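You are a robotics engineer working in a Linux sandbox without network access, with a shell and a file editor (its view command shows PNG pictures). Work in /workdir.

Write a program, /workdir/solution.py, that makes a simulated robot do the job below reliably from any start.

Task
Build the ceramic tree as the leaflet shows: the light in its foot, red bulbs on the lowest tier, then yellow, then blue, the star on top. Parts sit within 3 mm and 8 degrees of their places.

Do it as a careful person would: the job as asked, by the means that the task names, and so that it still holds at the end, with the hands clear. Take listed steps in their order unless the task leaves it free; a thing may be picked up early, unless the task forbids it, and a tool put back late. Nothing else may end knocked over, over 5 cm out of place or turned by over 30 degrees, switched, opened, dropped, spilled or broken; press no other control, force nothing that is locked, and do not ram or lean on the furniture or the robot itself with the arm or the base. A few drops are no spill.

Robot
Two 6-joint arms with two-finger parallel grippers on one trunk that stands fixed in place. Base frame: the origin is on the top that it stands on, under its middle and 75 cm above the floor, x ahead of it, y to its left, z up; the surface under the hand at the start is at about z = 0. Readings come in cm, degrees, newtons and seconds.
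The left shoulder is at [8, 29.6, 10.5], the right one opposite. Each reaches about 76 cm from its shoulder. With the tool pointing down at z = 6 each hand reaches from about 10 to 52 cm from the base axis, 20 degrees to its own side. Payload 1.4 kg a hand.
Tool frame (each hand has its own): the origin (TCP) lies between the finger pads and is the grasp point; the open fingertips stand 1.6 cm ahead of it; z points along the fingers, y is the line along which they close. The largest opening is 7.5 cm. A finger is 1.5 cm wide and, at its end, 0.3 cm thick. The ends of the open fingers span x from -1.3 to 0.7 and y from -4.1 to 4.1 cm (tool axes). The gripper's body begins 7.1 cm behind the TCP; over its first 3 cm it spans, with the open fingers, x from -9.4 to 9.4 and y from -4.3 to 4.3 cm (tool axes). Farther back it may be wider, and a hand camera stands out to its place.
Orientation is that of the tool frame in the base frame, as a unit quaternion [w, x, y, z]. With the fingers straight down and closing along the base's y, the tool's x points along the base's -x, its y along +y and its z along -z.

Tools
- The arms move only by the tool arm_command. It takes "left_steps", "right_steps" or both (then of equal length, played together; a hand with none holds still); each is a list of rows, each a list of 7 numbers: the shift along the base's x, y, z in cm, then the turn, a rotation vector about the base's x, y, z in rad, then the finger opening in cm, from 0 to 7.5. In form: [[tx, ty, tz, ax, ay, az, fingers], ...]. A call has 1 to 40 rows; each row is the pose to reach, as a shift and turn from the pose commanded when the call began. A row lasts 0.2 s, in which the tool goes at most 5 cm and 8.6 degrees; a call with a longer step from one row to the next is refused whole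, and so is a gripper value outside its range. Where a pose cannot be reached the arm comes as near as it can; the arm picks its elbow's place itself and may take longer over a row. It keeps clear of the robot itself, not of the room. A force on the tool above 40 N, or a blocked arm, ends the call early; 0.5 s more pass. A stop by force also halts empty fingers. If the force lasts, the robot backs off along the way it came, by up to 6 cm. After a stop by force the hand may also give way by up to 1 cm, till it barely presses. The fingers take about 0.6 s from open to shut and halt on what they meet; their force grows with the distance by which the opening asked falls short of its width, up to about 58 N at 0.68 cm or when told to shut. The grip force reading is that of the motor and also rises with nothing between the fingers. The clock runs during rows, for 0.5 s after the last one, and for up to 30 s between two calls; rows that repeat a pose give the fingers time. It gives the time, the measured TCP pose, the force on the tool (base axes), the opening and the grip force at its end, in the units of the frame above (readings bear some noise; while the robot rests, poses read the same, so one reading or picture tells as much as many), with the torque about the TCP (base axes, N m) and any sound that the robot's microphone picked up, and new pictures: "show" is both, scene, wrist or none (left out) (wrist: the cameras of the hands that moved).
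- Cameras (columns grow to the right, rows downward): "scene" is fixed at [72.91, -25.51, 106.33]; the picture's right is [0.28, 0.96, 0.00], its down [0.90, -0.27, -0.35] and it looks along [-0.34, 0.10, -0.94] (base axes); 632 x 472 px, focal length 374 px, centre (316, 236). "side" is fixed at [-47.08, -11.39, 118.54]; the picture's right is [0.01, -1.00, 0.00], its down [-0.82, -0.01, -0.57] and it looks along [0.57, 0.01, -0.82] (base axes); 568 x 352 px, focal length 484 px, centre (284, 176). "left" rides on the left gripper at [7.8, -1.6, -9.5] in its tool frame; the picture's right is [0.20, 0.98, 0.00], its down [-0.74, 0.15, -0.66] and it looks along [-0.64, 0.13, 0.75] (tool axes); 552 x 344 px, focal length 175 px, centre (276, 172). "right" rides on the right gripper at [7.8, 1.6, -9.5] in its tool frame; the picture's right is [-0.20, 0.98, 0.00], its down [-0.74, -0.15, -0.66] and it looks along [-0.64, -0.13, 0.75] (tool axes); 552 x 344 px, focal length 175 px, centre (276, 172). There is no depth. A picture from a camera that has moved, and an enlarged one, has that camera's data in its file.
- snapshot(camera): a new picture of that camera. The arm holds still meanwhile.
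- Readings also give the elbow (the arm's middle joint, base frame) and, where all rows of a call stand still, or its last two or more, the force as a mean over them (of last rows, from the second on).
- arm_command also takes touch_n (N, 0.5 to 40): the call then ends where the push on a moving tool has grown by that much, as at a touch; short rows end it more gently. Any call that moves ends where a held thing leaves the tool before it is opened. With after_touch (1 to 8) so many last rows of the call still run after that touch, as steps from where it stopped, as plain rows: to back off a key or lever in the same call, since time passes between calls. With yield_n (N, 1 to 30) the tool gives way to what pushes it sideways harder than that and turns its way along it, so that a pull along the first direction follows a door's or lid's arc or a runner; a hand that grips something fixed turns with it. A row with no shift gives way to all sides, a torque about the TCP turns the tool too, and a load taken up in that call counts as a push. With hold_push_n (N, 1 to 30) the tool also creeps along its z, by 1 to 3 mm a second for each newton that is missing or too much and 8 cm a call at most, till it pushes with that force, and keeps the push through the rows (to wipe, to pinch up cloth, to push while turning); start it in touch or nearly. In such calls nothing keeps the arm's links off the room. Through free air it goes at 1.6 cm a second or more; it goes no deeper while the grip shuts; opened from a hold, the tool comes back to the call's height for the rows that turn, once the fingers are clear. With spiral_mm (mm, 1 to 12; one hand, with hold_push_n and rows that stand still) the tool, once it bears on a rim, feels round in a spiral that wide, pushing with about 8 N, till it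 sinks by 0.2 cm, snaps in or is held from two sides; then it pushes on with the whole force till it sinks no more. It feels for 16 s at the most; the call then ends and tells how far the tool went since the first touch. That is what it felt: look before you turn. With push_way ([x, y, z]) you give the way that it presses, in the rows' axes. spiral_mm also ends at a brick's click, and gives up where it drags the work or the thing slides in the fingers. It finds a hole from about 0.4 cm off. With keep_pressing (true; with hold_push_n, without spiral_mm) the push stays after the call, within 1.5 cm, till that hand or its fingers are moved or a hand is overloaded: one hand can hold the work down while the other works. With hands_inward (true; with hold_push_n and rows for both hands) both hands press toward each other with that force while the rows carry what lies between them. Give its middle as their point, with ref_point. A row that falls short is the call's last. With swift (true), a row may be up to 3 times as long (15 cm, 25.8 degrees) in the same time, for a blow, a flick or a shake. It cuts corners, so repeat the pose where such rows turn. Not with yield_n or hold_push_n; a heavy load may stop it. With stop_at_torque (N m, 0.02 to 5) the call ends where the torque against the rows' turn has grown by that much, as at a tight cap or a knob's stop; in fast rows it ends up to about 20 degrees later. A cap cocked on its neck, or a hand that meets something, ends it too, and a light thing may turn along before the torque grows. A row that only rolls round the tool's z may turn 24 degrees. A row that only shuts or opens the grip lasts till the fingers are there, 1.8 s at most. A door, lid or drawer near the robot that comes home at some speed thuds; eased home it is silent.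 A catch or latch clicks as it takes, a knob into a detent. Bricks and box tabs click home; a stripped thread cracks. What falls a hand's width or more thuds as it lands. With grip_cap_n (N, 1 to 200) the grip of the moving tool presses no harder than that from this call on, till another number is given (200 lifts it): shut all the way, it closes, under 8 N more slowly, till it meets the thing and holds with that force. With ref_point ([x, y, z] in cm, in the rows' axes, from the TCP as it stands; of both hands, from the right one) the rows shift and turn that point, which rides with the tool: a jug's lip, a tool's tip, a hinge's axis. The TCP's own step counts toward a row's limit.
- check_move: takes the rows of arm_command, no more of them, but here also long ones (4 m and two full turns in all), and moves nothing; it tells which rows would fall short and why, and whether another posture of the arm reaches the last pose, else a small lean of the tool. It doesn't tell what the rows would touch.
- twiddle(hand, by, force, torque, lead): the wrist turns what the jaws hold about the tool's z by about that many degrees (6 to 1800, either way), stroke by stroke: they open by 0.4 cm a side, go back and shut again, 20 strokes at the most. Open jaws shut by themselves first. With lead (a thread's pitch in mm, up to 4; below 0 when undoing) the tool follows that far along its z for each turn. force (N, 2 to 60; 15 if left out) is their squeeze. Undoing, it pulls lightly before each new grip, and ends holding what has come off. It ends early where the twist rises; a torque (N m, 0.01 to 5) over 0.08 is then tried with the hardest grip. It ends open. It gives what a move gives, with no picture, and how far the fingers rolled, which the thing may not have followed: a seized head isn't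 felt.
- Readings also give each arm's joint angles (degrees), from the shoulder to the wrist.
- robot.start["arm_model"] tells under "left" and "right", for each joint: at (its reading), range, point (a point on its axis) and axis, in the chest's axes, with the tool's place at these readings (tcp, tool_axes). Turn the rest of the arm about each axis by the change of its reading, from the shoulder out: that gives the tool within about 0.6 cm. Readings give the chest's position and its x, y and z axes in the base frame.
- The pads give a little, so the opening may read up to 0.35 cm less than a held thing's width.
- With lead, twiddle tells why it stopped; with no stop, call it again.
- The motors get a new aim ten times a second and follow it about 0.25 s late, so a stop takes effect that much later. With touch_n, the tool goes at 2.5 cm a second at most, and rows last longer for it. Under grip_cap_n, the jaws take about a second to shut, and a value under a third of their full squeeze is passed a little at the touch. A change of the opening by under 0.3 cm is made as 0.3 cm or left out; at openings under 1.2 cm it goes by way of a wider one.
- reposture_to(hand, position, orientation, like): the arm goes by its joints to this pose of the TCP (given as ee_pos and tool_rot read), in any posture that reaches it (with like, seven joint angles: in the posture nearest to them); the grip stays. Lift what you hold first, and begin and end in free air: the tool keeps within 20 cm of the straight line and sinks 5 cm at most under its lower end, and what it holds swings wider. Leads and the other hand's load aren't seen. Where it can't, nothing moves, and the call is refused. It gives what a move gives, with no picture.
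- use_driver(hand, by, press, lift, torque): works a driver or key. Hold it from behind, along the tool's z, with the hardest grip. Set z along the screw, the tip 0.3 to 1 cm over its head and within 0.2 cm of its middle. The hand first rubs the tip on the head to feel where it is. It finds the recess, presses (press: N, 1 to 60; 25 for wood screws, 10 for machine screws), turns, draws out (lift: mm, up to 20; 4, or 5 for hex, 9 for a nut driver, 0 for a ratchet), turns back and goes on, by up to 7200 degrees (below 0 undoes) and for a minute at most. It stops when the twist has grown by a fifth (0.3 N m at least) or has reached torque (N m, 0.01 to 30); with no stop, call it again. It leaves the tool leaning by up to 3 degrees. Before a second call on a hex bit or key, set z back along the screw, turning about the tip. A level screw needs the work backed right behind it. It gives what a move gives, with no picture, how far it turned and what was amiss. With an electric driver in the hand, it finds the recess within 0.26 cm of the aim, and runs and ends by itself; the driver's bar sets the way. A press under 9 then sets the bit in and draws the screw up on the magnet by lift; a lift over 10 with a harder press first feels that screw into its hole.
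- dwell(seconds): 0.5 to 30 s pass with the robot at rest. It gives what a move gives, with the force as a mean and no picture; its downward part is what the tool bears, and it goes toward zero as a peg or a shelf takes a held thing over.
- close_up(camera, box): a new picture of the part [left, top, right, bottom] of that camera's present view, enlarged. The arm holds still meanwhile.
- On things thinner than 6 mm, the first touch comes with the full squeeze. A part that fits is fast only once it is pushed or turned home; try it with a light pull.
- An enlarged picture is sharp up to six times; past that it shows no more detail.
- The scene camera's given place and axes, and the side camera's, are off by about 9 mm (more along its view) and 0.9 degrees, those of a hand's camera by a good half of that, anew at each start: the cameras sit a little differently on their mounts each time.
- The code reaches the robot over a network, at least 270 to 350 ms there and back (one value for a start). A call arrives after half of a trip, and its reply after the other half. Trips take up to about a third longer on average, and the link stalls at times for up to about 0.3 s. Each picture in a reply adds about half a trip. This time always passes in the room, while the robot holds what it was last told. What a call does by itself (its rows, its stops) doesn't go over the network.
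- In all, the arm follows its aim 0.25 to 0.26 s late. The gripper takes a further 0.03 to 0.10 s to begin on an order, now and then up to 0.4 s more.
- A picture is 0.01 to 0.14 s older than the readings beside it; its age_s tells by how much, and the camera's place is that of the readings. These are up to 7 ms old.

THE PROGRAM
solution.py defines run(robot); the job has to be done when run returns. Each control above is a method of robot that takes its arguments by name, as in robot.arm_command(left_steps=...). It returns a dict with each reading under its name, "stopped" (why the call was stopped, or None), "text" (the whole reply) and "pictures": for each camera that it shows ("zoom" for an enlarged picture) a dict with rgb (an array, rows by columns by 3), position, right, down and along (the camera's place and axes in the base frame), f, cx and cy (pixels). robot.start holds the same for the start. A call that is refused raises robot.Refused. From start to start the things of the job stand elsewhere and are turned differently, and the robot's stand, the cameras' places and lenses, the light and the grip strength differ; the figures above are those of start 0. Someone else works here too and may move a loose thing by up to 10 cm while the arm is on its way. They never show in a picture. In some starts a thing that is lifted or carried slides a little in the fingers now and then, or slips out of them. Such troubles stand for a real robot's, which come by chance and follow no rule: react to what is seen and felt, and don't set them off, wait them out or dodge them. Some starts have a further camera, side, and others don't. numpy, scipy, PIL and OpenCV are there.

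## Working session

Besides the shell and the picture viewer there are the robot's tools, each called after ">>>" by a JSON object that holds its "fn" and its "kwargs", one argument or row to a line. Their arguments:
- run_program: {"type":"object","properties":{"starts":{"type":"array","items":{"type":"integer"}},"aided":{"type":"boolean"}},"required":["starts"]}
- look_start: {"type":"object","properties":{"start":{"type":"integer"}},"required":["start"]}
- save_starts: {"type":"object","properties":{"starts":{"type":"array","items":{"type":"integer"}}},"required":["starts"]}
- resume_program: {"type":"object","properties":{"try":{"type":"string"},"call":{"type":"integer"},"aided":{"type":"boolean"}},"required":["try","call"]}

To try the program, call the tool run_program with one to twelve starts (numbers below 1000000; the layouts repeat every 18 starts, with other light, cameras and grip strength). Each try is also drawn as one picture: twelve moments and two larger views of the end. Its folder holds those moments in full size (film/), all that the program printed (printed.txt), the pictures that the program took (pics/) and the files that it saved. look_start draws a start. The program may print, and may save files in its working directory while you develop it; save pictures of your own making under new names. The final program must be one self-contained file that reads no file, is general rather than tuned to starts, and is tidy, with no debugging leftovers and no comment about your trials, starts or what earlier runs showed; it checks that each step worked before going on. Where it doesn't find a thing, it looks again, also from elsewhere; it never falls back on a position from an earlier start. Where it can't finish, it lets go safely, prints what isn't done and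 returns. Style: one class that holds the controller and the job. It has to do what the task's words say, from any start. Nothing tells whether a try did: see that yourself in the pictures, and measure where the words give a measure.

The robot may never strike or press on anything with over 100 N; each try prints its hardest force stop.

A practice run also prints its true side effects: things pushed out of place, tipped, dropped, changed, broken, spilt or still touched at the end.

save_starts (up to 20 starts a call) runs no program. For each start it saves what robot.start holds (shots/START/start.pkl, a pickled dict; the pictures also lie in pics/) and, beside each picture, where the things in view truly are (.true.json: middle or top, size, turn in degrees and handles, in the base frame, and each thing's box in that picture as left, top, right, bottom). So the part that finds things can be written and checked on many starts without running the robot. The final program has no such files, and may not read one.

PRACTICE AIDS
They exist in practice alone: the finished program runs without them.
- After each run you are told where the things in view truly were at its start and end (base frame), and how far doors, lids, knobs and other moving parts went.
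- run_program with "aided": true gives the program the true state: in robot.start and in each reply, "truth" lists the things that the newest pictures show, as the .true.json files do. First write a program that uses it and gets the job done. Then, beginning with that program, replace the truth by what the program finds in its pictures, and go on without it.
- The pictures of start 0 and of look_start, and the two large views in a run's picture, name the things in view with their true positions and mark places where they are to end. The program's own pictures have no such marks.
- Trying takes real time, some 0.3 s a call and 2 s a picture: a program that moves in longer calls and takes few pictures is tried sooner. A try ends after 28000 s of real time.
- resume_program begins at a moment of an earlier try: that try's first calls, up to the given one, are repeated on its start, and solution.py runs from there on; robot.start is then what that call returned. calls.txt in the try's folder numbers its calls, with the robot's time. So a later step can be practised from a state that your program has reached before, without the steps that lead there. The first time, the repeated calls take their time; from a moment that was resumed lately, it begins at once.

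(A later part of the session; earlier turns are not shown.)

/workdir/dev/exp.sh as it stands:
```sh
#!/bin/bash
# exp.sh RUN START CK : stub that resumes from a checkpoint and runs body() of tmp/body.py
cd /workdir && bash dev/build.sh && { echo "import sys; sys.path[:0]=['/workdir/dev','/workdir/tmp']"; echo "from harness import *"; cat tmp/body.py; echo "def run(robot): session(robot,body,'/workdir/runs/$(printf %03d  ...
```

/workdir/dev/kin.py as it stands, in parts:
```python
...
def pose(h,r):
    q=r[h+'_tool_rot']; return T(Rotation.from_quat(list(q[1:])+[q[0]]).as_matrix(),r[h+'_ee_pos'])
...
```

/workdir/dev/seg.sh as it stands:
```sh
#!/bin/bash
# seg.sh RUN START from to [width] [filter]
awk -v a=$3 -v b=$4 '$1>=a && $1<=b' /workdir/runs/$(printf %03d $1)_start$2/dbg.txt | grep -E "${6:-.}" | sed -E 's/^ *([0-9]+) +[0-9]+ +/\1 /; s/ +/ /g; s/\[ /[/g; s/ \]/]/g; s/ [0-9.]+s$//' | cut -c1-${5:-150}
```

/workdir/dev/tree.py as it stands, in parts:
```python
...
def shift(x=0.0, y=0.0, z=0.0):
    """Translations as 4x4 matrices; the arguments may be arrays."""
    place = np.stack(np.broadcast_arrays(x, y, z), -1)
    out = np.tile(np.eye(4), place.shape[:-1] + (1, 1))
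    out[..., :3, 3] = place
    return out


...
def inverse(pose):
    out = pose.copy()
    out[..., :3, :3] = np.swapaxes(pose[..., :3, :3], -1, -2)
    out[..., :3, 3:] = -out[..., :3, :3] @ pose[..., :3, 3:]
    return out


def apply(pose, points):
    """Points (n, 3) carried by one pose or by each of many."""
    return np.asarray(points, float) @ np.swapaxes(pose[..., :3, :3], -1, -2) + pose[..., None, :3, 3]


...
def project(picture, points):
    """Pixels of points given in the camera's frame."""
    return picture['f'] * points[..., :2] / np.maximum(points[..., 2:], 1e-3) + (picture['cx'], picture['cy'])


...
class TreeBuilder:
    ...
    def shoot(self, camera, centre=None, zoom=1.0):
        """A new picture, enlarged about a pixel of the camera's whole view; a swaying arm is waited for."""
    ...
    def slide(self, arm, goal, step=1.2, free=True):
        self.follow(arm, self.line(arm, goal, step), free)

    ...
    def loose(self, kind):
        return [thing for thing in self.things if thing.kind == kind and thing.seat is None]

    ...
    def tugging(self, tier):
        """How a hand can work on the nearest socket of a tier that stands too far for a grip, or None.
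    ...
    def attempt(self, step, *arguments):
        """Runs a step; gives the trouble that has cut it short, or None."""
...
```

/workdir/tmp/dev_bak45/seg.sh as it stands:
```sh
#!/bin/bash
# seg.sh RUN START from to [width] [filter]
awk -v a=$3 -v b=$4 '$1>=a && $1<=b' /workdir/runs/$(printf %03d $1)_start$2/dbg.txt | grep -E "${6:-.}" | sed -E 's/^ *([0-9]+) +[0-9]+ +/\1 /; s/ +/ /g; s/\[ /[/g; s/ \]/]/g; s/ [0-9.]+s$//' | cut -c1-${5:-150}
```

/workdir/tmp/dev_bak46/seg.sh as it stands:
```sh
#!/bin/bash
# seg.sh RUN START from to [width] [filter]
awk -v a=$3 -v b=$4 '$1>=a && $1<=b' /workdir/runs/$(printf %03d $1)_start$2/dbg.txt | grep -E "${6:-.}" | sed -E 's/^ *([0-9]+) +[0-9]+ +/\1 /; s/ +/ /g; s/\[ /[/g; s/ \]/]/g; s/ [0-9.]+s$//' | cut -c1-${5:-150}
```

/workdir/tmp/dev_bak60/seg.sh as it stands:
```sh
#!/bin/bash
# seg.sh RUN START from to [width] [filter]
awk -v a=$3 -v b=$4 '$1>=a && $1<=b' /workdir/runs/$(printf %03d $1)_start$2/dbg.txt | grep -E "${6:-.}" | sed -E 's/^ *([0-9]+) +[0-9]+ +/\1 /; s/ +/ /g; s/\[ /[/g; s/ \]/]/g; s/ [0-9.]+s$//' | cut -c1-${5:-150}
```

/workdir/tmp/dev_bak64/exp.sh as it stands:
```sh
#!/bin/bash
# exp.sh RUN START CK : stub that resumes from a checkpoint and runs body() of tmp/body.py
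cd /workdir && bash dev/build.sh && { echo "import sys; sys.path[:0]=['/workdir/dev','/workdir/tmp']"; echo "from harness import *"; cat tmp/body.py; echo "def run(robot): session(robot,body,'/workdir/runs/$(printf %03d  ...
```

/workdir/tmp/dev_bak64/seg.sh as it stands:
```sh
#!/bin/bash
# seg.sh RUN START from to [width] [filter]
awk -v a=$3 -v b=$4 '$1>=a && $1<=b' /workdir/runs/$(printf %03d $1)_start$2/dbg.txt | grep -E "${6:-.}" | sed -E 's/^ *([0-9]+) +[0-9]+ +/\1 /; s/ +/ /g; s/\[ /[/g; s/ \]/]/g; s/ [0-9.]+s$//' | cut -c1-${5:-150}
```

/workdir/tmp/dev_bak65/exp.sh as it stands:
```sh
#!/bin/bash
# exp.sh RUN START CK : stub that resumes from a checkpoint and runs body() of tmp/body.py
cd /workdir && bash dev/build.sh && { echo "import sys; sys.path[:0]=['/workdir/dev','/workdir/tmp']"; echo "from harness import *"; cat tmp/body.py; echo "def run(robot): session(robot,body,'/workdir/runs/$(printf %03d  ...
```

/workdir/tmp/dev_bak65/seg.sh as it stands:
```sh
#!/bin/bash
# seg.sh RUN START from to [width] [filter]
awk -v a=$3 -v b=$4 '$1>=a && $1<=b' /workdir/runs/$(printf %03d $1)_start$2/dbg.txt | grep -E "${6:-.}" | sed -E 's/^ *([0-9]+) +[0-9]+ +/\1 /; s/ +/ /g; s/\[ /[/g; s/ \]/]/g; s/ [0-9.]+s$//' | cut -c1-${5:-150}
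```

```bash
cd /workdir; cat > tmp/tugs.sh <<'E'
r=$1; shift
for s in "$@"; do echo == $s; grep -E "AT |MISHAP|  tug |grip ->|PLAN tug" runs/${r}_start$s/dbg.txt | awk '/AT [lm]/{f=1} f' | sed -E 's/^ *([0-9]+) +[0-9]+ +/\1 /; s/ +/ /g; s/PLAN tug .* tier \[[^]]*\]/PLAN/; s/ tier//; s/ F \[.*//; s/tug \[[^]]*\]//' | cut -c1-90 | paste -sd'|' | sed 's/|\([0-9]* AT\)/\n\1/g' | sed -E 's/\|[0-9]+ /|/g' | cut -c1-230; done
E
bash tmp/tugs.sh 071 293 311 329 347 365 240
```

```text
== 293
77 AT medium [80.35 11.43 0. ] reach 76.8 yaw 41 True|PLAN 0.0 [-2.91 -4.73 -0. ] cost -4.0| miss [-0.14 0.04 0.18]|grip -> 0.0 40.9
94 AT medium [80.49 10.42 0. ] reach 77.2 yaw 51 True|PLAN 2.4 [-7.36 1.97 -0. ] cost 19.7| miss [ 0.34 -0.18 1.25]|grip -> 1.82 16.1
112 AT medium [73.88 11.08 -0. ] reach 70.7 yaw 43 True|PLAN 0.0 [-2.76 -4.23 -0. ] cost -8.8| miss [-0.05 -0.01 0.19]|grip -> 0.0 42.3
128 AT medium [73.87 9.48 -0. ] reach 71.1 yaw 60 True|PLAN 2.4 [-6.98 2.14 -0. ] cost -0.7| miss [0.05 0.11 1.3 ]|grip -> 1.56 15.2
153 AT medium [67.04 10.49 -0. ] reach 64.3 yaw 53 False
153 AT large [ 79.37 -15.43 -0. ] reach 73.9 yaw 14 True|PLAN 0.0 [-0.84 -8.17 -0. ] cost -12.7| miss [ 0.18 -0.02 1.14]|grip -> 0.0 38.5
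177 AT large [ 79.31 -15.98 -0. ] reach 73.5 yaw 18 True|PLAN 0.0 [-0.82 -7.45 -0. ] cost -12.8| miss [-0.19 0.19 0.15]|grip -> 0.0 38.1|MISHAP search LookupError no large is to be seen|MISHAP search LookupError no large is to be 
== 311
35 AT medium [80.81 11.38 0. ] reach 77.2 yaw 41 False
35 AT large [ 79.83 -15.72 0. ] reach 74.7 yaw 13 True|PLAN 0.0 [-0.89 -8.12 -0. ] cost -12.6| miss [-0.11 0.22 -0.05]|grip -> 0.0 42.2
53 AT large [ 80.89 -16.02 0. ] reach 75.5 yaw 6 True|PLAN 0.0 [-3.64 6.84 0. ] cost -12.5| miss [0.17 0.11 1.52]|grip -> 0.0 42.6
77 AT large [ 80.55 -15.95 0. ] reach 75.1 yaw 5 True|PLAN 0.0 [-3.63 6.79 0. ] cost -12.6| miss [-0.11 -0.31 0.02]|grip -> 0.0 42.2
95 AT large [ 81.19 -14.64 -0. ] reach 75.9 yaw 1 True|PLAN 0.0 [-3.33 6.01 0. ] cost -12.5| miss [-0.38 -0.29 -0.31]|grip -> 0.0 42.2
115 AT large [ 81.66 -14.04 -0. ] reach 76.5 yaw 1 True|PLAN 0.0 [-3.29 5.85 0. ] cost -12.3| miss [ 0.05 -0.28 0.01]|grip -> 0.0 42.3
133 AT large [ 82.34 -12.46 -0. ] reach 77.5 yaw 83 True|PLAN 2.4 [-13.56 -3.15 -0. ] cost 14.0| miss [0.32 0.02 1.29]|grip -> 0.0 38.1
151 AT large [ 83.48 -12.27 -0. ] reach 78.6 yaw 89 True|PLAN 0.0 [-3.14 5.36 0. ] cost -7.0| miss [-0.04 0. 0.72]|grip -> 0.0 0.0
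== 329
91 AT medium [79.84 10.8 -0. ] reach 76.6 yaw 40 True|PLAN 0.0 [-2.95 -4.7 -0. ] cost -3.8| miss [ 0.05 -0.07 -0.04]|grip -> 0.0 42.4
108 AT medium [80.23 9.12 -0. ] reach 77.4 yaw 55 True|PLAN 2.4 [-8.89 2.53 -0. ] cost 14.6| miss [ 0.05 -0.2 1.55]|MISHAP grip RuntimeError the left arm was stopped: stopped in row 1 (left hand): the h
131 AT medium [80.3 8.92 -0. ] reach 77.5 yaw 58 True|PLAN 2.4 [-8.95 2.57 -0. ] cost 11.8| miss [ 0.19 -0.09 1.05]|grip -> 1.77 16.2
148 AT medium [73.22 12.07 -0. ] reach 69.8 yaw 72 True|PLAN 2.4 [-7.58 2.05 -0. ] cost -8.1| miss [ 0.25 -0.07 1.17]|grip -> 1.67 16.5
164 AT medium [66.71 13.3 -0. ] reach 63.2 yaw 63 False
164 AT large [ 78.73 -16.04 0. ] reach 73.6 yaw 13 True|PLAN 0.0 [-0.9 -8.17 -0. ] cost -12.7| miss [-0.03 0.18 0.13]|grip -> 0.0 42.0
182 AT large [ 79.51 -19.15 -0. ] reach 73.7 yaw 38 True|PLAN 2.4 [-11.62 -1.75 -0. ] cost -1.0| miss [ 0.16 -0.16 1.52]|grip -> 1.48 16.5
213 AT large [ 68.71 -21.17 -0. ] reach 62.7 yaw 37 False
== 347
59 AT medium [80.11 11.65 0. ] reach 76.5 yaw 41 True|PLAN 0.0 [-2.91 -4.75 -0. ] cost -4.1| miss [-0.03 0.24 -0.01]|grip -> 0.0 40.7
76 AT medium [80.33 10.56 -0. ] reach 77.0 yaw 51 True|PLAN 2.4 [-8.69 2.31 -0. ] cost 16.5| miss [ 0.23 -0.16 1.12]|grip -> 1.8 16.0
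93 AT medium [72.77 11.94 -0. ] reach 69.3 yaw 46 True|PLAN 0.0 [-2.5 -3.88 -0. ] cost -12.9| miss [0.25 0.11 1.24]|grip -> 0.0 0.0
119 AT medium [72.6 11.51 -0. ] reach 69.3 yaw 51 True|PLAN 2.4 [-5.58 1.58 -0. ] cost -2.0| miss [0.41 0.02 1.24]|grip -> 1.52 16.0
135 AT medium [67.96 11.67 -0. ] reach 64.7 yaw 42 False
135 AT large [ 79.23 -15.18 -0.01] reach 73.9 yaw 14 True|PLAN 0.0 [-0.83 -8.17 -0. ] cost -12.7| miss [-0.1 0.25 0.09]|grip -> 0.0 42.2
155 AT large [ 80.7 -18.63 -0. ] reach 74.4 yaw 42 True|PLAN 2.4 [-11.04 -1.71 -0. ] cost -5.2| miss [ 0.19 -0.03 1.12]|grip -> 1.57 15.8
174 AT large [ 70.11 -17.01 -0. ] reach 64.3 yaw 73 False
== 365
35 AT medium [80.55 11.46 0. ] reach 77.1 yaw 41 False
35 AT large [ 79.62 -15.58 -0. ] reach 74.6 yaw 14 True|PLAN 0.0 [-0.87 -8.12 -0. ] cost -12.6| miss [ 0.21 -0.01 1.32]|grip -> 0.0 42.1
58 AT large [ 78.99 -15.8 -0. ] reach 73.5 yaw 16 True|PLAN 0.0 [-0.84 -7.71 -0. ] cost -12.8| miss [-0.23 0.3 0.08]|grip -> 0.0 42.1
77 AT large [ 80.05 -18.55 -0. ] reach 74.1 yaw 40 True|PLAN 2.4 [-11.93 -1.86 -0. ] cost -2.4| miss [0.24 0.08 1.2 ]|grip -> 1.5 16.3
95 AT large [ 69.46 -20.57 -0. ] reach 63.3 yaw 37 False
== 240
58 AT medium [67.87 13.52 0. ] reach 63.7 yaw 82 False
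58 AT large [78.9 -9.13 -0.01] reach 75.6 yaw 14 True|PLAN 0.0 [-4.49 6.82 0. ] cost -12.4| miss [-0. -0.37 -0.11]|grip -> 0.0 13.9
76 AT large [79.53 -8.26 0. ] reach 76.3 yaw 14 True|PLAN 0.0 [-4.51 6.71 0. ] cost -11.8| miss [0.02 0.11 1.29]|grip -> 0.0 13.3
102 AT large [79.53 -8.27 0. ] reach 76.3 yaw 14 True|PLAN 0.0 [-4.51 6.71 0. ] cost -11.8| miss [0.41 0.23 1.94]|grip -> 0.0 13.7
126 AT large [79.53 -8.21 0. ] reach 76.3 yaw 13 True|PLAN 0.0 [-4.47 6.63 0. ] cost -11.9| miss [ 0.03 -0.35 0.24]|grip -> 0.0 13.6
144 AT large [79.99 -6.98 0. ] reach 77.1 yaw 10 True|PLAN 0.0 [-4.15 5.98 0. ] cost -6.1|MISHAP tug RuntimeError the right arm does not come to its aim
149 AT large [79.97 -7.01 0. ] reach 77.1 yaw 10 True|PLAN 0.0 [-4.16 5.99 0. ] cost -8.2| miss [ 0.75 -0.14 2.97]|grip -> 0.0 13.3
167 AT large [80.2 -4.4 0. ] reach 78.1 yaw 82 True|PLAN 2.4 [-6.1 -2.12 -0. ] cost 11.5| miss [0.18 0.25 1.03]|grip -> 0.0 44.9
```

```bash
cd /workdir; bash dev/seg.sh 71 240 58 128 150 "route|slide|tug|left|right" | grep -v "route left\|pic left" | cut -c1-140 | head -60; bash dev/seg.sh 71 293 183 215 230 "pic|SEARCH" | cut -c1-230 | head -30
```

```text
58 pic right f270 foot:0.91/1 large:0.69/2 !medium:0.58/1 small:0.78/1 tip:0.77/2 star:0.82/0 light:0.95/1 yellow:1.00/0 blue:1.00/0 yellow:
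58 PLAN tug large tier [78.9 -9.13 -0.01] 0.0 [-4.49 6.82 0.] cost -12.4
59 route right [71.2 -17.6 5.2] [11. 52. 65. 7. -11. -52.] miss [-0.11 -0.03 0.54]
60 pic right f174 large:0.69/1 medium:0.68/5 blue:1.00/2 yellow:1.00/0
61 route right [71.4 -17.6 4.8] [11. 53. 64. 8. -10. -52.] miss [0.06 -0. 0.13]
62 pic right f174 large:0.68/0 medium:0.67/2 blue:1.00/1 yellow:0.94/0
63 slide [1.67 0.48 -2.64] miss [0.03 -0.02 0.05] F [-4. -2. -0.] w 0.0
64 pic right f620 !large:0.54/1 !large:0.38/1 large:0.54/1 !medium:0.54/1
65 tug [2.02 0.63 -0.61] miss [-0. -0.37 -0.11] F [-6. -2. -0.] w 0.0
67 slide [-4.49 6.81 -0.] miss [0.72 -0.92 -0.22] F [2. 1. -0.] w 0.0
69 slide [0. 0. 6.] miss [0.07 -0.08 -1.02] F [0. 0. -0.] w 0.0
70 pic right f174 medium:0.77/3 blue:1.00/0 yellow:0.95/1
71 pic right f174 medium:0.75/3 blue:1.00/0 yellow:1.00/1
73 route right [25.7 -47. 40.5] [-40. -24. 73. 65. 1. 0.] miss [-0.08 -0.29 0.48]
76 PLAN tug large tier [79.53 -8.26 0.] 0.0 [-4.51 6.71 0.] cost -11.8
77 route right [72.1 -16.6 5.4] [12. 55. 58. 11. -10. -52.] miss [0.13 0.12 0.71]
78 pic right f174 large:0.69/1 medium:0.69/2 blue:1.00/1 yellow:1.00/0
79 route right [71.7 -16.8 3.9] [12. 55. 60. 10. -10. -52.] miss [-0.26 -0.01 -0.8]
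80 pic right f174 large:0.75/1 medium:0.74/2 blue:1.00/0 yellow:0.89/0
81 slide [2.02 0.54 -1.66] miss [0.16 0.02 0.55] F [-4. -0. 0.] w 0.0
82 pic right f613 !large:0.54/2 !large:0.51/1 large:0.54/2 !medium:0.52/0
83 slide [-0.28 -0.04 -0.55] miss [-0.03 -0.12 -0.75] F [-1. -1. -0.] w 0.0
84 pic right f633 !large:0.52/2 !large:0.52/1 large:0.52/2
85 slide [0.08 0.13 0.85] miss [-0.17 0.1 -0.49] F [2. 1. -1.] w 0.0
86 pic right f626 !large:0.57/0 !large:0.57/0 large:0.57/0
87 slide [0.19 -0.09 0.58] miss [-0.1 -0.17 -0.54] F [2. 0. -0.] w 0.0
88 pic right f633 !large:0.54/12 !large:0.54/1 large:0.54/12
89 slide [0.17 -0.04 0.57] miss [0.01 0.04 -0.27] F [-1. -1. -0.] w 0.0
90 pic right f622 !large:0.57/2 !large:0.57/0 large:0.57/2
91 tug [2.13 0.55 -0.25] miss [0.02 0.11 1.29] F [-5. -1. -1.] w 0.0
93 slide [-4.51 6.71 -0.] miss [0.02 -0.02 0.26] F [5. 2. -0.] w 0.0
95 slide [0. 0. 6.] miss [0.29 0.14 1.45] F [-2. -0. 0.] w 0.0
96 pic right f174 medium:0.65/0 yellow:1.00/1
97 pic right f174 medium:0.62/0 yellow:1.00/0
99 route right [25.6 -46.6 39.9] [-41. -25. 75. 65. -1. -1.] miss [-0.24 0.11 -0.04]
102 PLAN tug large tier [79.53 -8.27 0.] 0.0 [-4.51 6.71 0.] cost -11.8
103 route right [72. -16.8 5.1] [12. 55. 59. 11. -9. -52.] miss [0.05 0.02 0.36]
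104 pic right f174 large:0.68/1 medium:0.69/2 blue:1.00/0 yellow:1.00/0
105 route right [71.9 -16.7 4.2] [12. 55. 60. 10. -10. -52.] miss [-0.11 0.08 -0.47]
106 pic right f174 large:0.70/1 medium:0.70/2 blue:1.00/0 yellow:0.94/0
107 slide [1.86 0.43 -2.03] miss [0.2 0.03 0.4] F [-2. -2. 0.] w 0.0
108 pic right f613 !large:0.53/1 !large:0.51/1 large:0.53/1 !medium:0.52/0
109 slide [-0.24 -0.1 -0.43] miss [0.02 -0.06 -0.29] F [2. 0. 0.] w 0.0
110 pic right f626 !large:0.52/1 !large:0.52/1 large:0.52/1
111 slide [0.02 0.06 0.37] miss [-0.19 0.04 -0.72] F [-0. 0. -0.] w 0.0
112 pic right f633 !large:0.56/1 !large:0.56/1 large:0.56/1
113 slide [0.2 -0.02 0.77] miss [-0.06 0.09 -0.19] F [-0. 0. -1.] w 0.0
114 pic right f626 !large:0.57/1 !large:0.57/1 large:0.57/1
115 tug [2.16 0.53 -0.22] miss [0.41 0.23 1.94] F [-4. -2. 0.] w 0.0
117 slide [-4.51 6.71 -0.] miss [-0.15 0.27 -0.23] F [5. 2. -1.] w 0.0
119 slide [-0. 0. 6.] miss [0.07 0.04 -0.03] F [0. 1. -1.] w 0.0
120 pic right f174 !medium:0.55/0 blue:1.00/0 yellow:1.00/0 !medium:0.19/7
121 pic right f174 !medium:0.55/0 blue:1.00/0 yellow:1.00/0 !medium:0.20/8
123 route right [26. -46.6 40.7] [-39. -24. 73. 65. 1. 0.] miss [0.19 0.15 0.68]
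126 PLAN tug large tier [79.53 -8.21 0.] 0.0 [-4.47 6.63 0.] cost -11.9
127 route right [71.7 -16.7 5.3] [12. 54. 60. 10. -10. -52.] miss [-0.19 -0.01 0.59]
128 pic right f174 large:0.66/1 medium:0.65/1 blue:1.00/0 yellow:0.94/0
183 pic right f493 large:0.68/3
189 pic right f174 !medium:0.16/5
189 SEARCH large tier
190 pic right f174 !medium:0.20/6
192 pic scene f1024 foot:0.98/0 medium:0.92/0 small:0.82/0 tip:0.93/0 star:0.95/0 light:0.84/0 yellow:1.00/0 yellow:1.00/0 yellow:1.00/0 yellow:1.00/0 red:1.00/0 red:1.00/0 red:1.00/0 blue:1.00/0 blue:1.00/0 blue:1.00/0 red:1.00/0
193 pic scene f1024 medium:0.90/0 small:0.84/0 tip:0.93/0 yellow:1.00/0 yellow:1.00/0 yellow:1.00/0 blue:1.00/0 red:1.00/0 board:1.00/0
194 pic scene f1024 foot:0.95/0 small:0.82/0 tip:0.93/0 star:0.95/0 light:0.84/0 yellow:1.00/0 yellow:1.00/0 yellow:1.00/0 yellow:1.00/0 red:1.00/0 red:1.00/0 red:1.00/0 blue:1.00/0 blue:1.00/0 red:1.00/0 blue:0.93/0 board:1.00/0
195 pic scene f1020 foot:0.94/0 medium:0.92/0 light:0.91/1 yellow:1.00/0 yellow:0.93/0 yellow:1.00/0 red:1.00/0 blue:0.93/0
196 pic scene f1024 small:0.82/0 tip:0.93/0 star:0.95/0 yellow:1.00/0 red:1.00/0 red:1.00/0 blue:1.00/0 blue:1.00/0 red:1.00/0 board:1.00/0
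197 pic side f905 medium:0.89/0 small:0.98/0 tip:0.93/0 light:0.96/0 yellow:1.00/0 yellow:1.00/0 yellow:1.00/0 yellow:1.00/0 blue:1.00/0 red:1.00/0 blue:1.00/0 board:1.00/0
198 pic side f905 small:0.93/0 tip:0.93/0 star:1.00/0 yellow:1.00/0 yellow:1.00/0 red:0.92/0 red:1.00/0 blue:1.00/0 blue:1.00/0 red:1.00/0 board:1.00/0
199 pic side f905 foot:0.98/0 medium:0.87/0 tip:0.94/0 star:1.00/0 light:0.86/0 yellow:1.00/0 yellow:1.00/0 yellow:1.00/0 red:0.86/0 red:0.92/0 blue:1.00/0 red:1.00/0 blue:1.00/0 board:1.00/0
200 pic side f905 medium:0.89/0 small:1.00/0 tip:0.93/0 yellow:1.00/0 yellow:1.00/0 blue:1.00/0 red:1.00/0 board:1.00/0
201 pic side f906 foot:0.98/0 tip:1.00/0 star:1.00/0 light:0.86/0 yellow:1.00/0 yellow:1.00/0 red:0.93/0 red:0.92/0 red:1.00/0 red:1.00/0 board:1.00/0
202 pic side f905 small:0.93/0 tip:0.93/0 star:1.00/0 yellow:1.00/0 blue:1.00/0 blue:1.00/0 red:1.00/0 board:1.00/0
204 pic right f174 medium:0.76/1 !medium:0.19/5
206 pic right f174 !medium:0.55/0 small:0.78/0 tip:1.00/1 star:0.88/0 yellow:1.00/0 yellow:1.00/0 board:1.00/3
209 pic left f174 medium:0.82/0 blue:1.00/1
211 pic left f174 foot:1.00/0 !medium:0.56/2 tip:0.92/3 star:1.00/0 !light:0.58/0 yellow:0.87/0 red:1.00/0 red:1.00/0 board:0.97/3 !medium:0.43/1
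215 pic right f174 small:0.88/0
```

```bash
cd /workdir; cat > tmp/body.py <<'E'
def body(D):
    tier=D.loose('large tier')[0]; leg=D.tugging(tier); arm=leg.arm
    def pic():
        P=arm.pose; D.log('POSE',P[:3,3],P[2,:3],'tip',apply(P,[(0.74,0,1.21)])[0])
        c=D.cameras[0]; D.shoot(c,project(c.picture,apply(inverse(c.pose),[tier.pose[:3,3]+(-4,1,0)]))[0],7)
    def grip(arm,force):
        pic(); start=arm.pose.copy()
        for k in (1,2,3):
            D.slide(arm,shift(*leg.stroke*k/3)@start,0.8,False); pic()
        arm.width=-9
    D.grip=grip
    D.attempt(D.tug,leg); del D.grip
E
bash dev/exp.sh 71 311 35; ls runs/071_start311 | tr '\n' ' '; grep -E "^ *(3[5-9]|4[0-9]) " runs/071_start311/dbg.txt | cut -c1-150;  python3 dev/ov.py 71:293 2 800 189 193 195 -195
```

```text
calls.txt ck_109.pkl ck_127.pkl ck_144.pkl ck_35.pkl ck_47.pkl ck_71.pkl ck_89.pkl dbg.txt film film.png pics printed.txt recs.pkl solution.py   35    87   pic right f174 large:0.63/5 light:0.96/0 yellow:1.00/0 yellow:1.00/0 0.1s
  35    87 SEARCH []
  35    87 AT medium tier [80.81 11.38  0.  ] reach 77.2 yaw 41 False
  35    88 AT large tier [ 79.83 -15.72   0.  ] reach 74.7 yaw 13 True
  35    88 PLAN tug large tier [ 79.83 -15.72   0.  ] 0.0 [-0.89 -8.12 -0.  ] cost -12.6
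  36    92   route right [ 69.2 -11.5   5.5] [18. 50. 72.  1. 19. 57.] miss [0.09 0.04 0.79]
  37    93   pic right f174 large:0.69/9 0.0s
  38    97   route right [ 68.9 -11.4   4.8] [18. 50. 71.  3. 19. 54.] miss [0.13 0.12 0.06]
  39    97   pic right f174 large:0.68/2 !blue:0.00/0 0.1s
  40   101   slide [ 1.58  0.23 -2.5 ] miss [-0.18 -0.01 -0.3 ] F [-4. -0. -1.] w 0.0
  41   102   pic right f524 !large:0.42/7 !large:0.58/3 !large:0.42/7 0.2s
  42   106   tug [ 2.3   0.46 -0.19] miss [-0.11  0.22 -0.05] F [-4. -0.  1.] w 0.0
  43   108   grip -> 0.0 42.2
  44   113   slide [-0.89 -8.12 -0.  ] miss [ 0.31  0.8  -0.07] F [2. 2. 1.] w 0.0
  45   115   release -> 0.0 [-0.01  0.08 -0.06]
  46   116   slide [0. 0. 6.] miss [ 0.15 -0.07 -0.83] F [ 1.  1. -2.] w 0.0
  47   117   pic right f174 !medium:0.26/1 0.1s
  47   117 SEARCH large tier
  48   118   pic right f174 !medium:0.24/1 0.1s
  49   122   route right [ 26.  -46.7  41.1] [-41. -24.  73.  66.  -2.  -1.] miss [ 0.01 -0.08  0.6 ]
```

View /workdir/tmp/m.png

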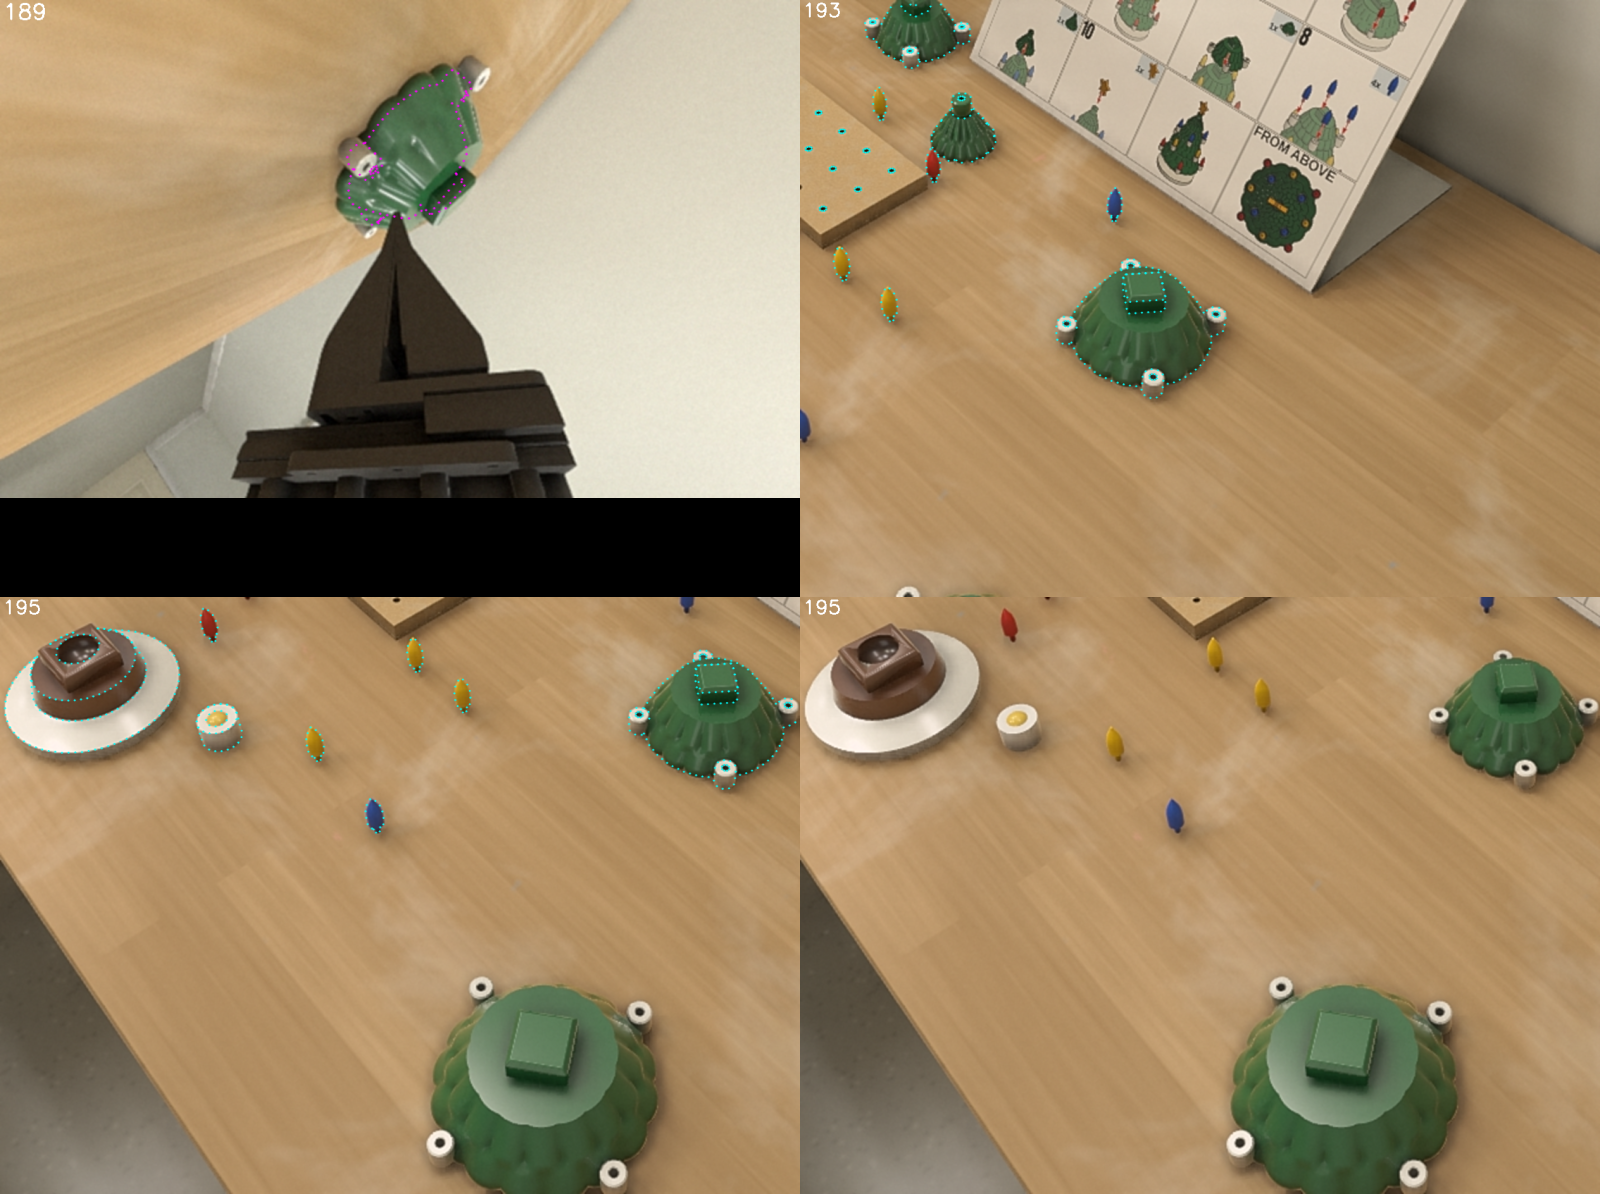

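```bash
cd /workdir; cat dev/p6_job.py; sed -n 1,22p dev/p3_filter.py
```

```text
    # ------------------------------------------------------------ exploring

    def explore(self):
        """Finds the leaflet and the parts, and learns the errors of both arms."""
        for camera in self.cameras:
            if camera.parent is None and self.one('leaflet') is None:
                self.find_leaflet(SimpleNamespace(camera=camera, picture=camera.picture, planes={}))
        for arm, swing in itertools.product(self.arms[::-1], (0, 35, -35)):
            if self.one('leaflet') is None:
                self.route(arm, np.array([swing, -20, 90, 65, 0, 0]) * DEG)
                self.find_leaflet(self.shoot(arm.camera))
        for arm in self.arms:
            self.choose_rest(arm)
            self.park(arm)
        for view in self.survey():
            self.study(view)
        for arm in self.arms:
            self.attempt(self.calibrate, arm)
        self.search(*KIT)

    def calibrate(self, arm):
        """Looks at the big things near an arm from several sides, and at its own fingers."""
        marks = [thing for thing in self.things if thing.model.colour in ('green', 'white')]
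        marks.sort(key=lambda thing: abs(length(thing.pose[:3, 3] - arm.base[:3, 3]) - 35) - 4 * thing.model.radius)
        headings = []
        for mark, opening in zip(marks[:2] * 3, (7.5, 4.5, 2.0)):
            if self.visit(self.top_of(mark), (24, 32, 42), headings, [arm], opening):
                self.locate(self.shoot(arm.camera, np.array(arm.camera.picture['rgb'].shape[1::-1]) / 2, 3.0), arm)
                self.look(arm, [])

    def top_of(self, thing):
        """A point just above a thing."""
        corners = self.outline_points(thing)
        return np.r_[(corners.min(0) + corners.max(0))[:2] / 2, corners[:, 2].max() + 0.2]

    def outline_points(self, thing):
        return apply(self.world(thing), thing.model.corners)

    def visit(self, point, distances, headings=None, arms=None, opening=None):
        """Brings the camera with the best view to a point, from a heading not yet in the list; gives its arm."""
        headings, options = [] if headings is None else headings, []
        for arm in arms or [arm for arm in self.arms if arm.held is None]:
            poses, cost = self.viewpoints(arm, point, distances)
            cost += sum(2 + 2 * np.cos(yaw_of(poses) - heading) for heading in headings)
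            options.append((cost.min(), arm, poses[cost.argmin()]))
        cost, arm, pose = min(options, key=lambda option: option[0])
        if not np.isfinite(cost):
            return None
        headings.append(yaw_of(pose))
        self.travel(arm, pose, opening)
        return arm

    def inspect(self, thing):
        """Looks closely at a thing, from another side too if need be.

        True where it is there, False where it plainly isn't, None where its place stays hidden.
        """
        headings, verdict = [], None
        for _ in range(2):
            arm = self.visit(self.top_of(thing), (20, 26, 34), headings)
            if arm and self.look(arm, [thing], self.outline_points(thing), 3):
                return True
            if arm and self.in_sight(SimpleNamespace(camera=arm.camera, picture=arm.camera.picture),
                                     self.outline_points(thing), 0, [thing]).mean() > 0.5:
                verdict = False
        return verdict

    def square_up(self, foot):
        """Looks down on the foot, from one side after another, till it is known how it is turned."""
        headings = []
        while self.relation(None, foot)[2][2, 2] > (4 * DEG) ** 2 and len(headings) < 4:
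            arm = self.visit(self.top_of(foot), (20, 26, 34), headings)
            if arm is None:
                return
            if not self.look(arm, [foot]):
                self.refind(foot)
                raise RuntimeError('the foot is not where it was')
            self.look(arm, [foot], self.outline_points(foot), 0)

    def loose(self, kind):
        return [thing for thing in self.things if thing.kind == kind and thing.seat is None]

    def views(self):
        """Ever more laborious pictures: from where the hands are, from the fixed cameras, then from all around."""
        for arm in self.arms:
            if abs(arm.joints - arm.rest).max() > 10 * DEG:
                yield self.shoot(arm.camera)
                self.park(arm)
        spots = GROUND[self.on_table(GROUND, 2)]
        worth = np.exp(-length(spots[:, None, :2] - np.array(self.places)).min(1) / 8)
        worth *= 1 + 4 * np.exp(-length(spots[:, :2] - self.last_loss) / 12)
        seen = np.zeros(len(spots), bool)
        for view in self.survey():
            seen |= self.in_sight(view, spots, 3)
            yield view
        worth[seen] *= 0.25
        for _ in range(16):
            target = spots[(worth * ((length(spots[:, None] - spots) < 14) @ worth)).argmax()]
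            worth[length(spots - target) < 7] *= 0.1
            arm = self.visit(target, (26, 34, 44))
            if arm:
                view = self.shoot(arm.camera)
                worth[self.in_sight(view, spots, 3) & (length(spots - arm.pose[:3, 3]) < 28)] *= 0.1
                yield view

    def search(self, *kinds):
        """Looks the table over until loose parts of these kinds show, as many of each as are named."""
        views = self.views()
        while missing := [kind for kind in kinds if len(self.loose(kind)) < kinds.count(kind)]:
            view = next(views, None)
            if view is None:
                raise LookupError(f'no {missing[0]} is to be seen')
            self.study(view)


# ---------------------------------------------------------------- the builder

SLOTS = 56
LEG = 6.0
HANDY_REACH = 62.0
PATIENCE = 36
ANYWHERE = 40.0
TILTS = np.arange(-135, 136, 7.5) * DEG
SKEWS = np.array([0, -20, 20, -40, 40]) * DEG
JOINT_OFFSET = np.array([1.2, 1.5, 1.5, 3.0, 1.5, 3.0]) * DEG
JOINT_PLAY, DRIFT = 0.12 * DEG, 0.06 * DEG
BASE_LEAN, BASE_OFFSET = turn(1, -0.8 * DEG), (0.3 * DEG, 0.5 * DEG, 0.0, 0.6, 0.6, 0.3)
GROUND = np.array([(x, y, 1.0) for x in range(-8, 86, 4) for y in range(-72, 73, 4)])


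def spread_of(tilt, yaw, across, along):
    """The covariance of a twist from deviations in degrees and cm, about and along x, y and z."""
    return np.diag([tilt * DEG, tilt * DEG, yaw * DEG, across, across, along]) ** 2
```

>>> {"fn": "resume_program", "kwargs": {
  "try": "071_start311",
  "call": 35
}}

```text
start 311: the program ran to its end; ended at 89 s after 23 calls; force stops 0; side effects: none; picture: runs/072_start311/film.png
truly, at the start (base frame, cm): tree foot middle [58.1, 7.3, 2.8], turned 82.0 degrees; battery light middle [42.7, -18.7, 1.3], turned 138.0 degrees; large tree tier middle [79.3, -15.6, 3.0], turned 14.0 degrees; red peg bulb middle [32.8, -13.8, 1.9], turned -128.0 degrees; red peg bulb middle [21.4, -7.9, 1.9], turned -111.0 degrees; red peg bulb middle [30.2, -9.0, 1.9], turned 7.0 degrees; red peg bulb middle [42.6, 9.6, 1.9], turned 137.0 degrees; medium tree tier middle [80.2, 11.1, 2.8], turned 131.0 degrees; yellow peg bulb middle [32.6, 11.5, 1.9], turned -29.0 degrees; yellow peg bulb middle [49.5, -14.4, 1.9], turned 44.0 degrees; yellow peg bulb middle [53.0, -3.2, 1.9], turned 25.0 degrees; yellow peg bulb middle [47.0, -3.3, 1.9], turned -171.0 degrees; small tree tier middle [24.9, 22.0, 2.6], turned -92.0 degrees; blue peg bulb middle [56.7, 17.7, 1.9], turned -151.0 degrees; blue peg bulb middle [58.1, -15.0, 1.9], turned -67.0 degrees; blue peg bulb middle [14.1, 4.4, 1.9], turned -134.0 degrees
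truly, at the end (base frame, cm): tree foot middle [58.1, 7.3, 2.8], turned 82.0 degrees; battery light middle [42.7, -18.7, 1.3], turned 138.0 degrees; large tree tier middle [79.3, -15.6, 3.0], turned 14.0 degrees; red peg bulb middle [32.8, -13.8, 1.9], turned -128.0 degrees; red peg bulb middle [21.4, -7.9, 1.9], turned -111.0 degrees; red peg bulb middle [30.2, -9.0, 1.9], turned 7.0 degrees; red peg bulb middle [42.6, 9.6, 1.9], turned 137.0 degrees; medium tree tier middle [80.2, 11.1, 2.8], turned 131.0 degrees; yellow peg bulb middle [32.6, 11.5, 1.9], turned -29.0 degrees; yellow peg bulb middle [49.5, -14.4, 1.9], turned 44.0 degrees; yellow peg bulb middle [53.0, -3.2, 1.9], turned 25.0 degrees; yellow peg bulb middle [47.0, -3.3, 1.9], turned -171.0 degrees; small tree tier middle [24.9, 22.0, 2.6], turned -92.0 degrees; blue peg bulb middle [56.7, 17.7, 1.9], turned -151.0 degrees; blue peg bulb middle [58.1, -15.0, 1.9], turned -67.0 degrees; blue peg bulb middle [14.1, 4.4, 1.9], turned -134.0 degrees
```

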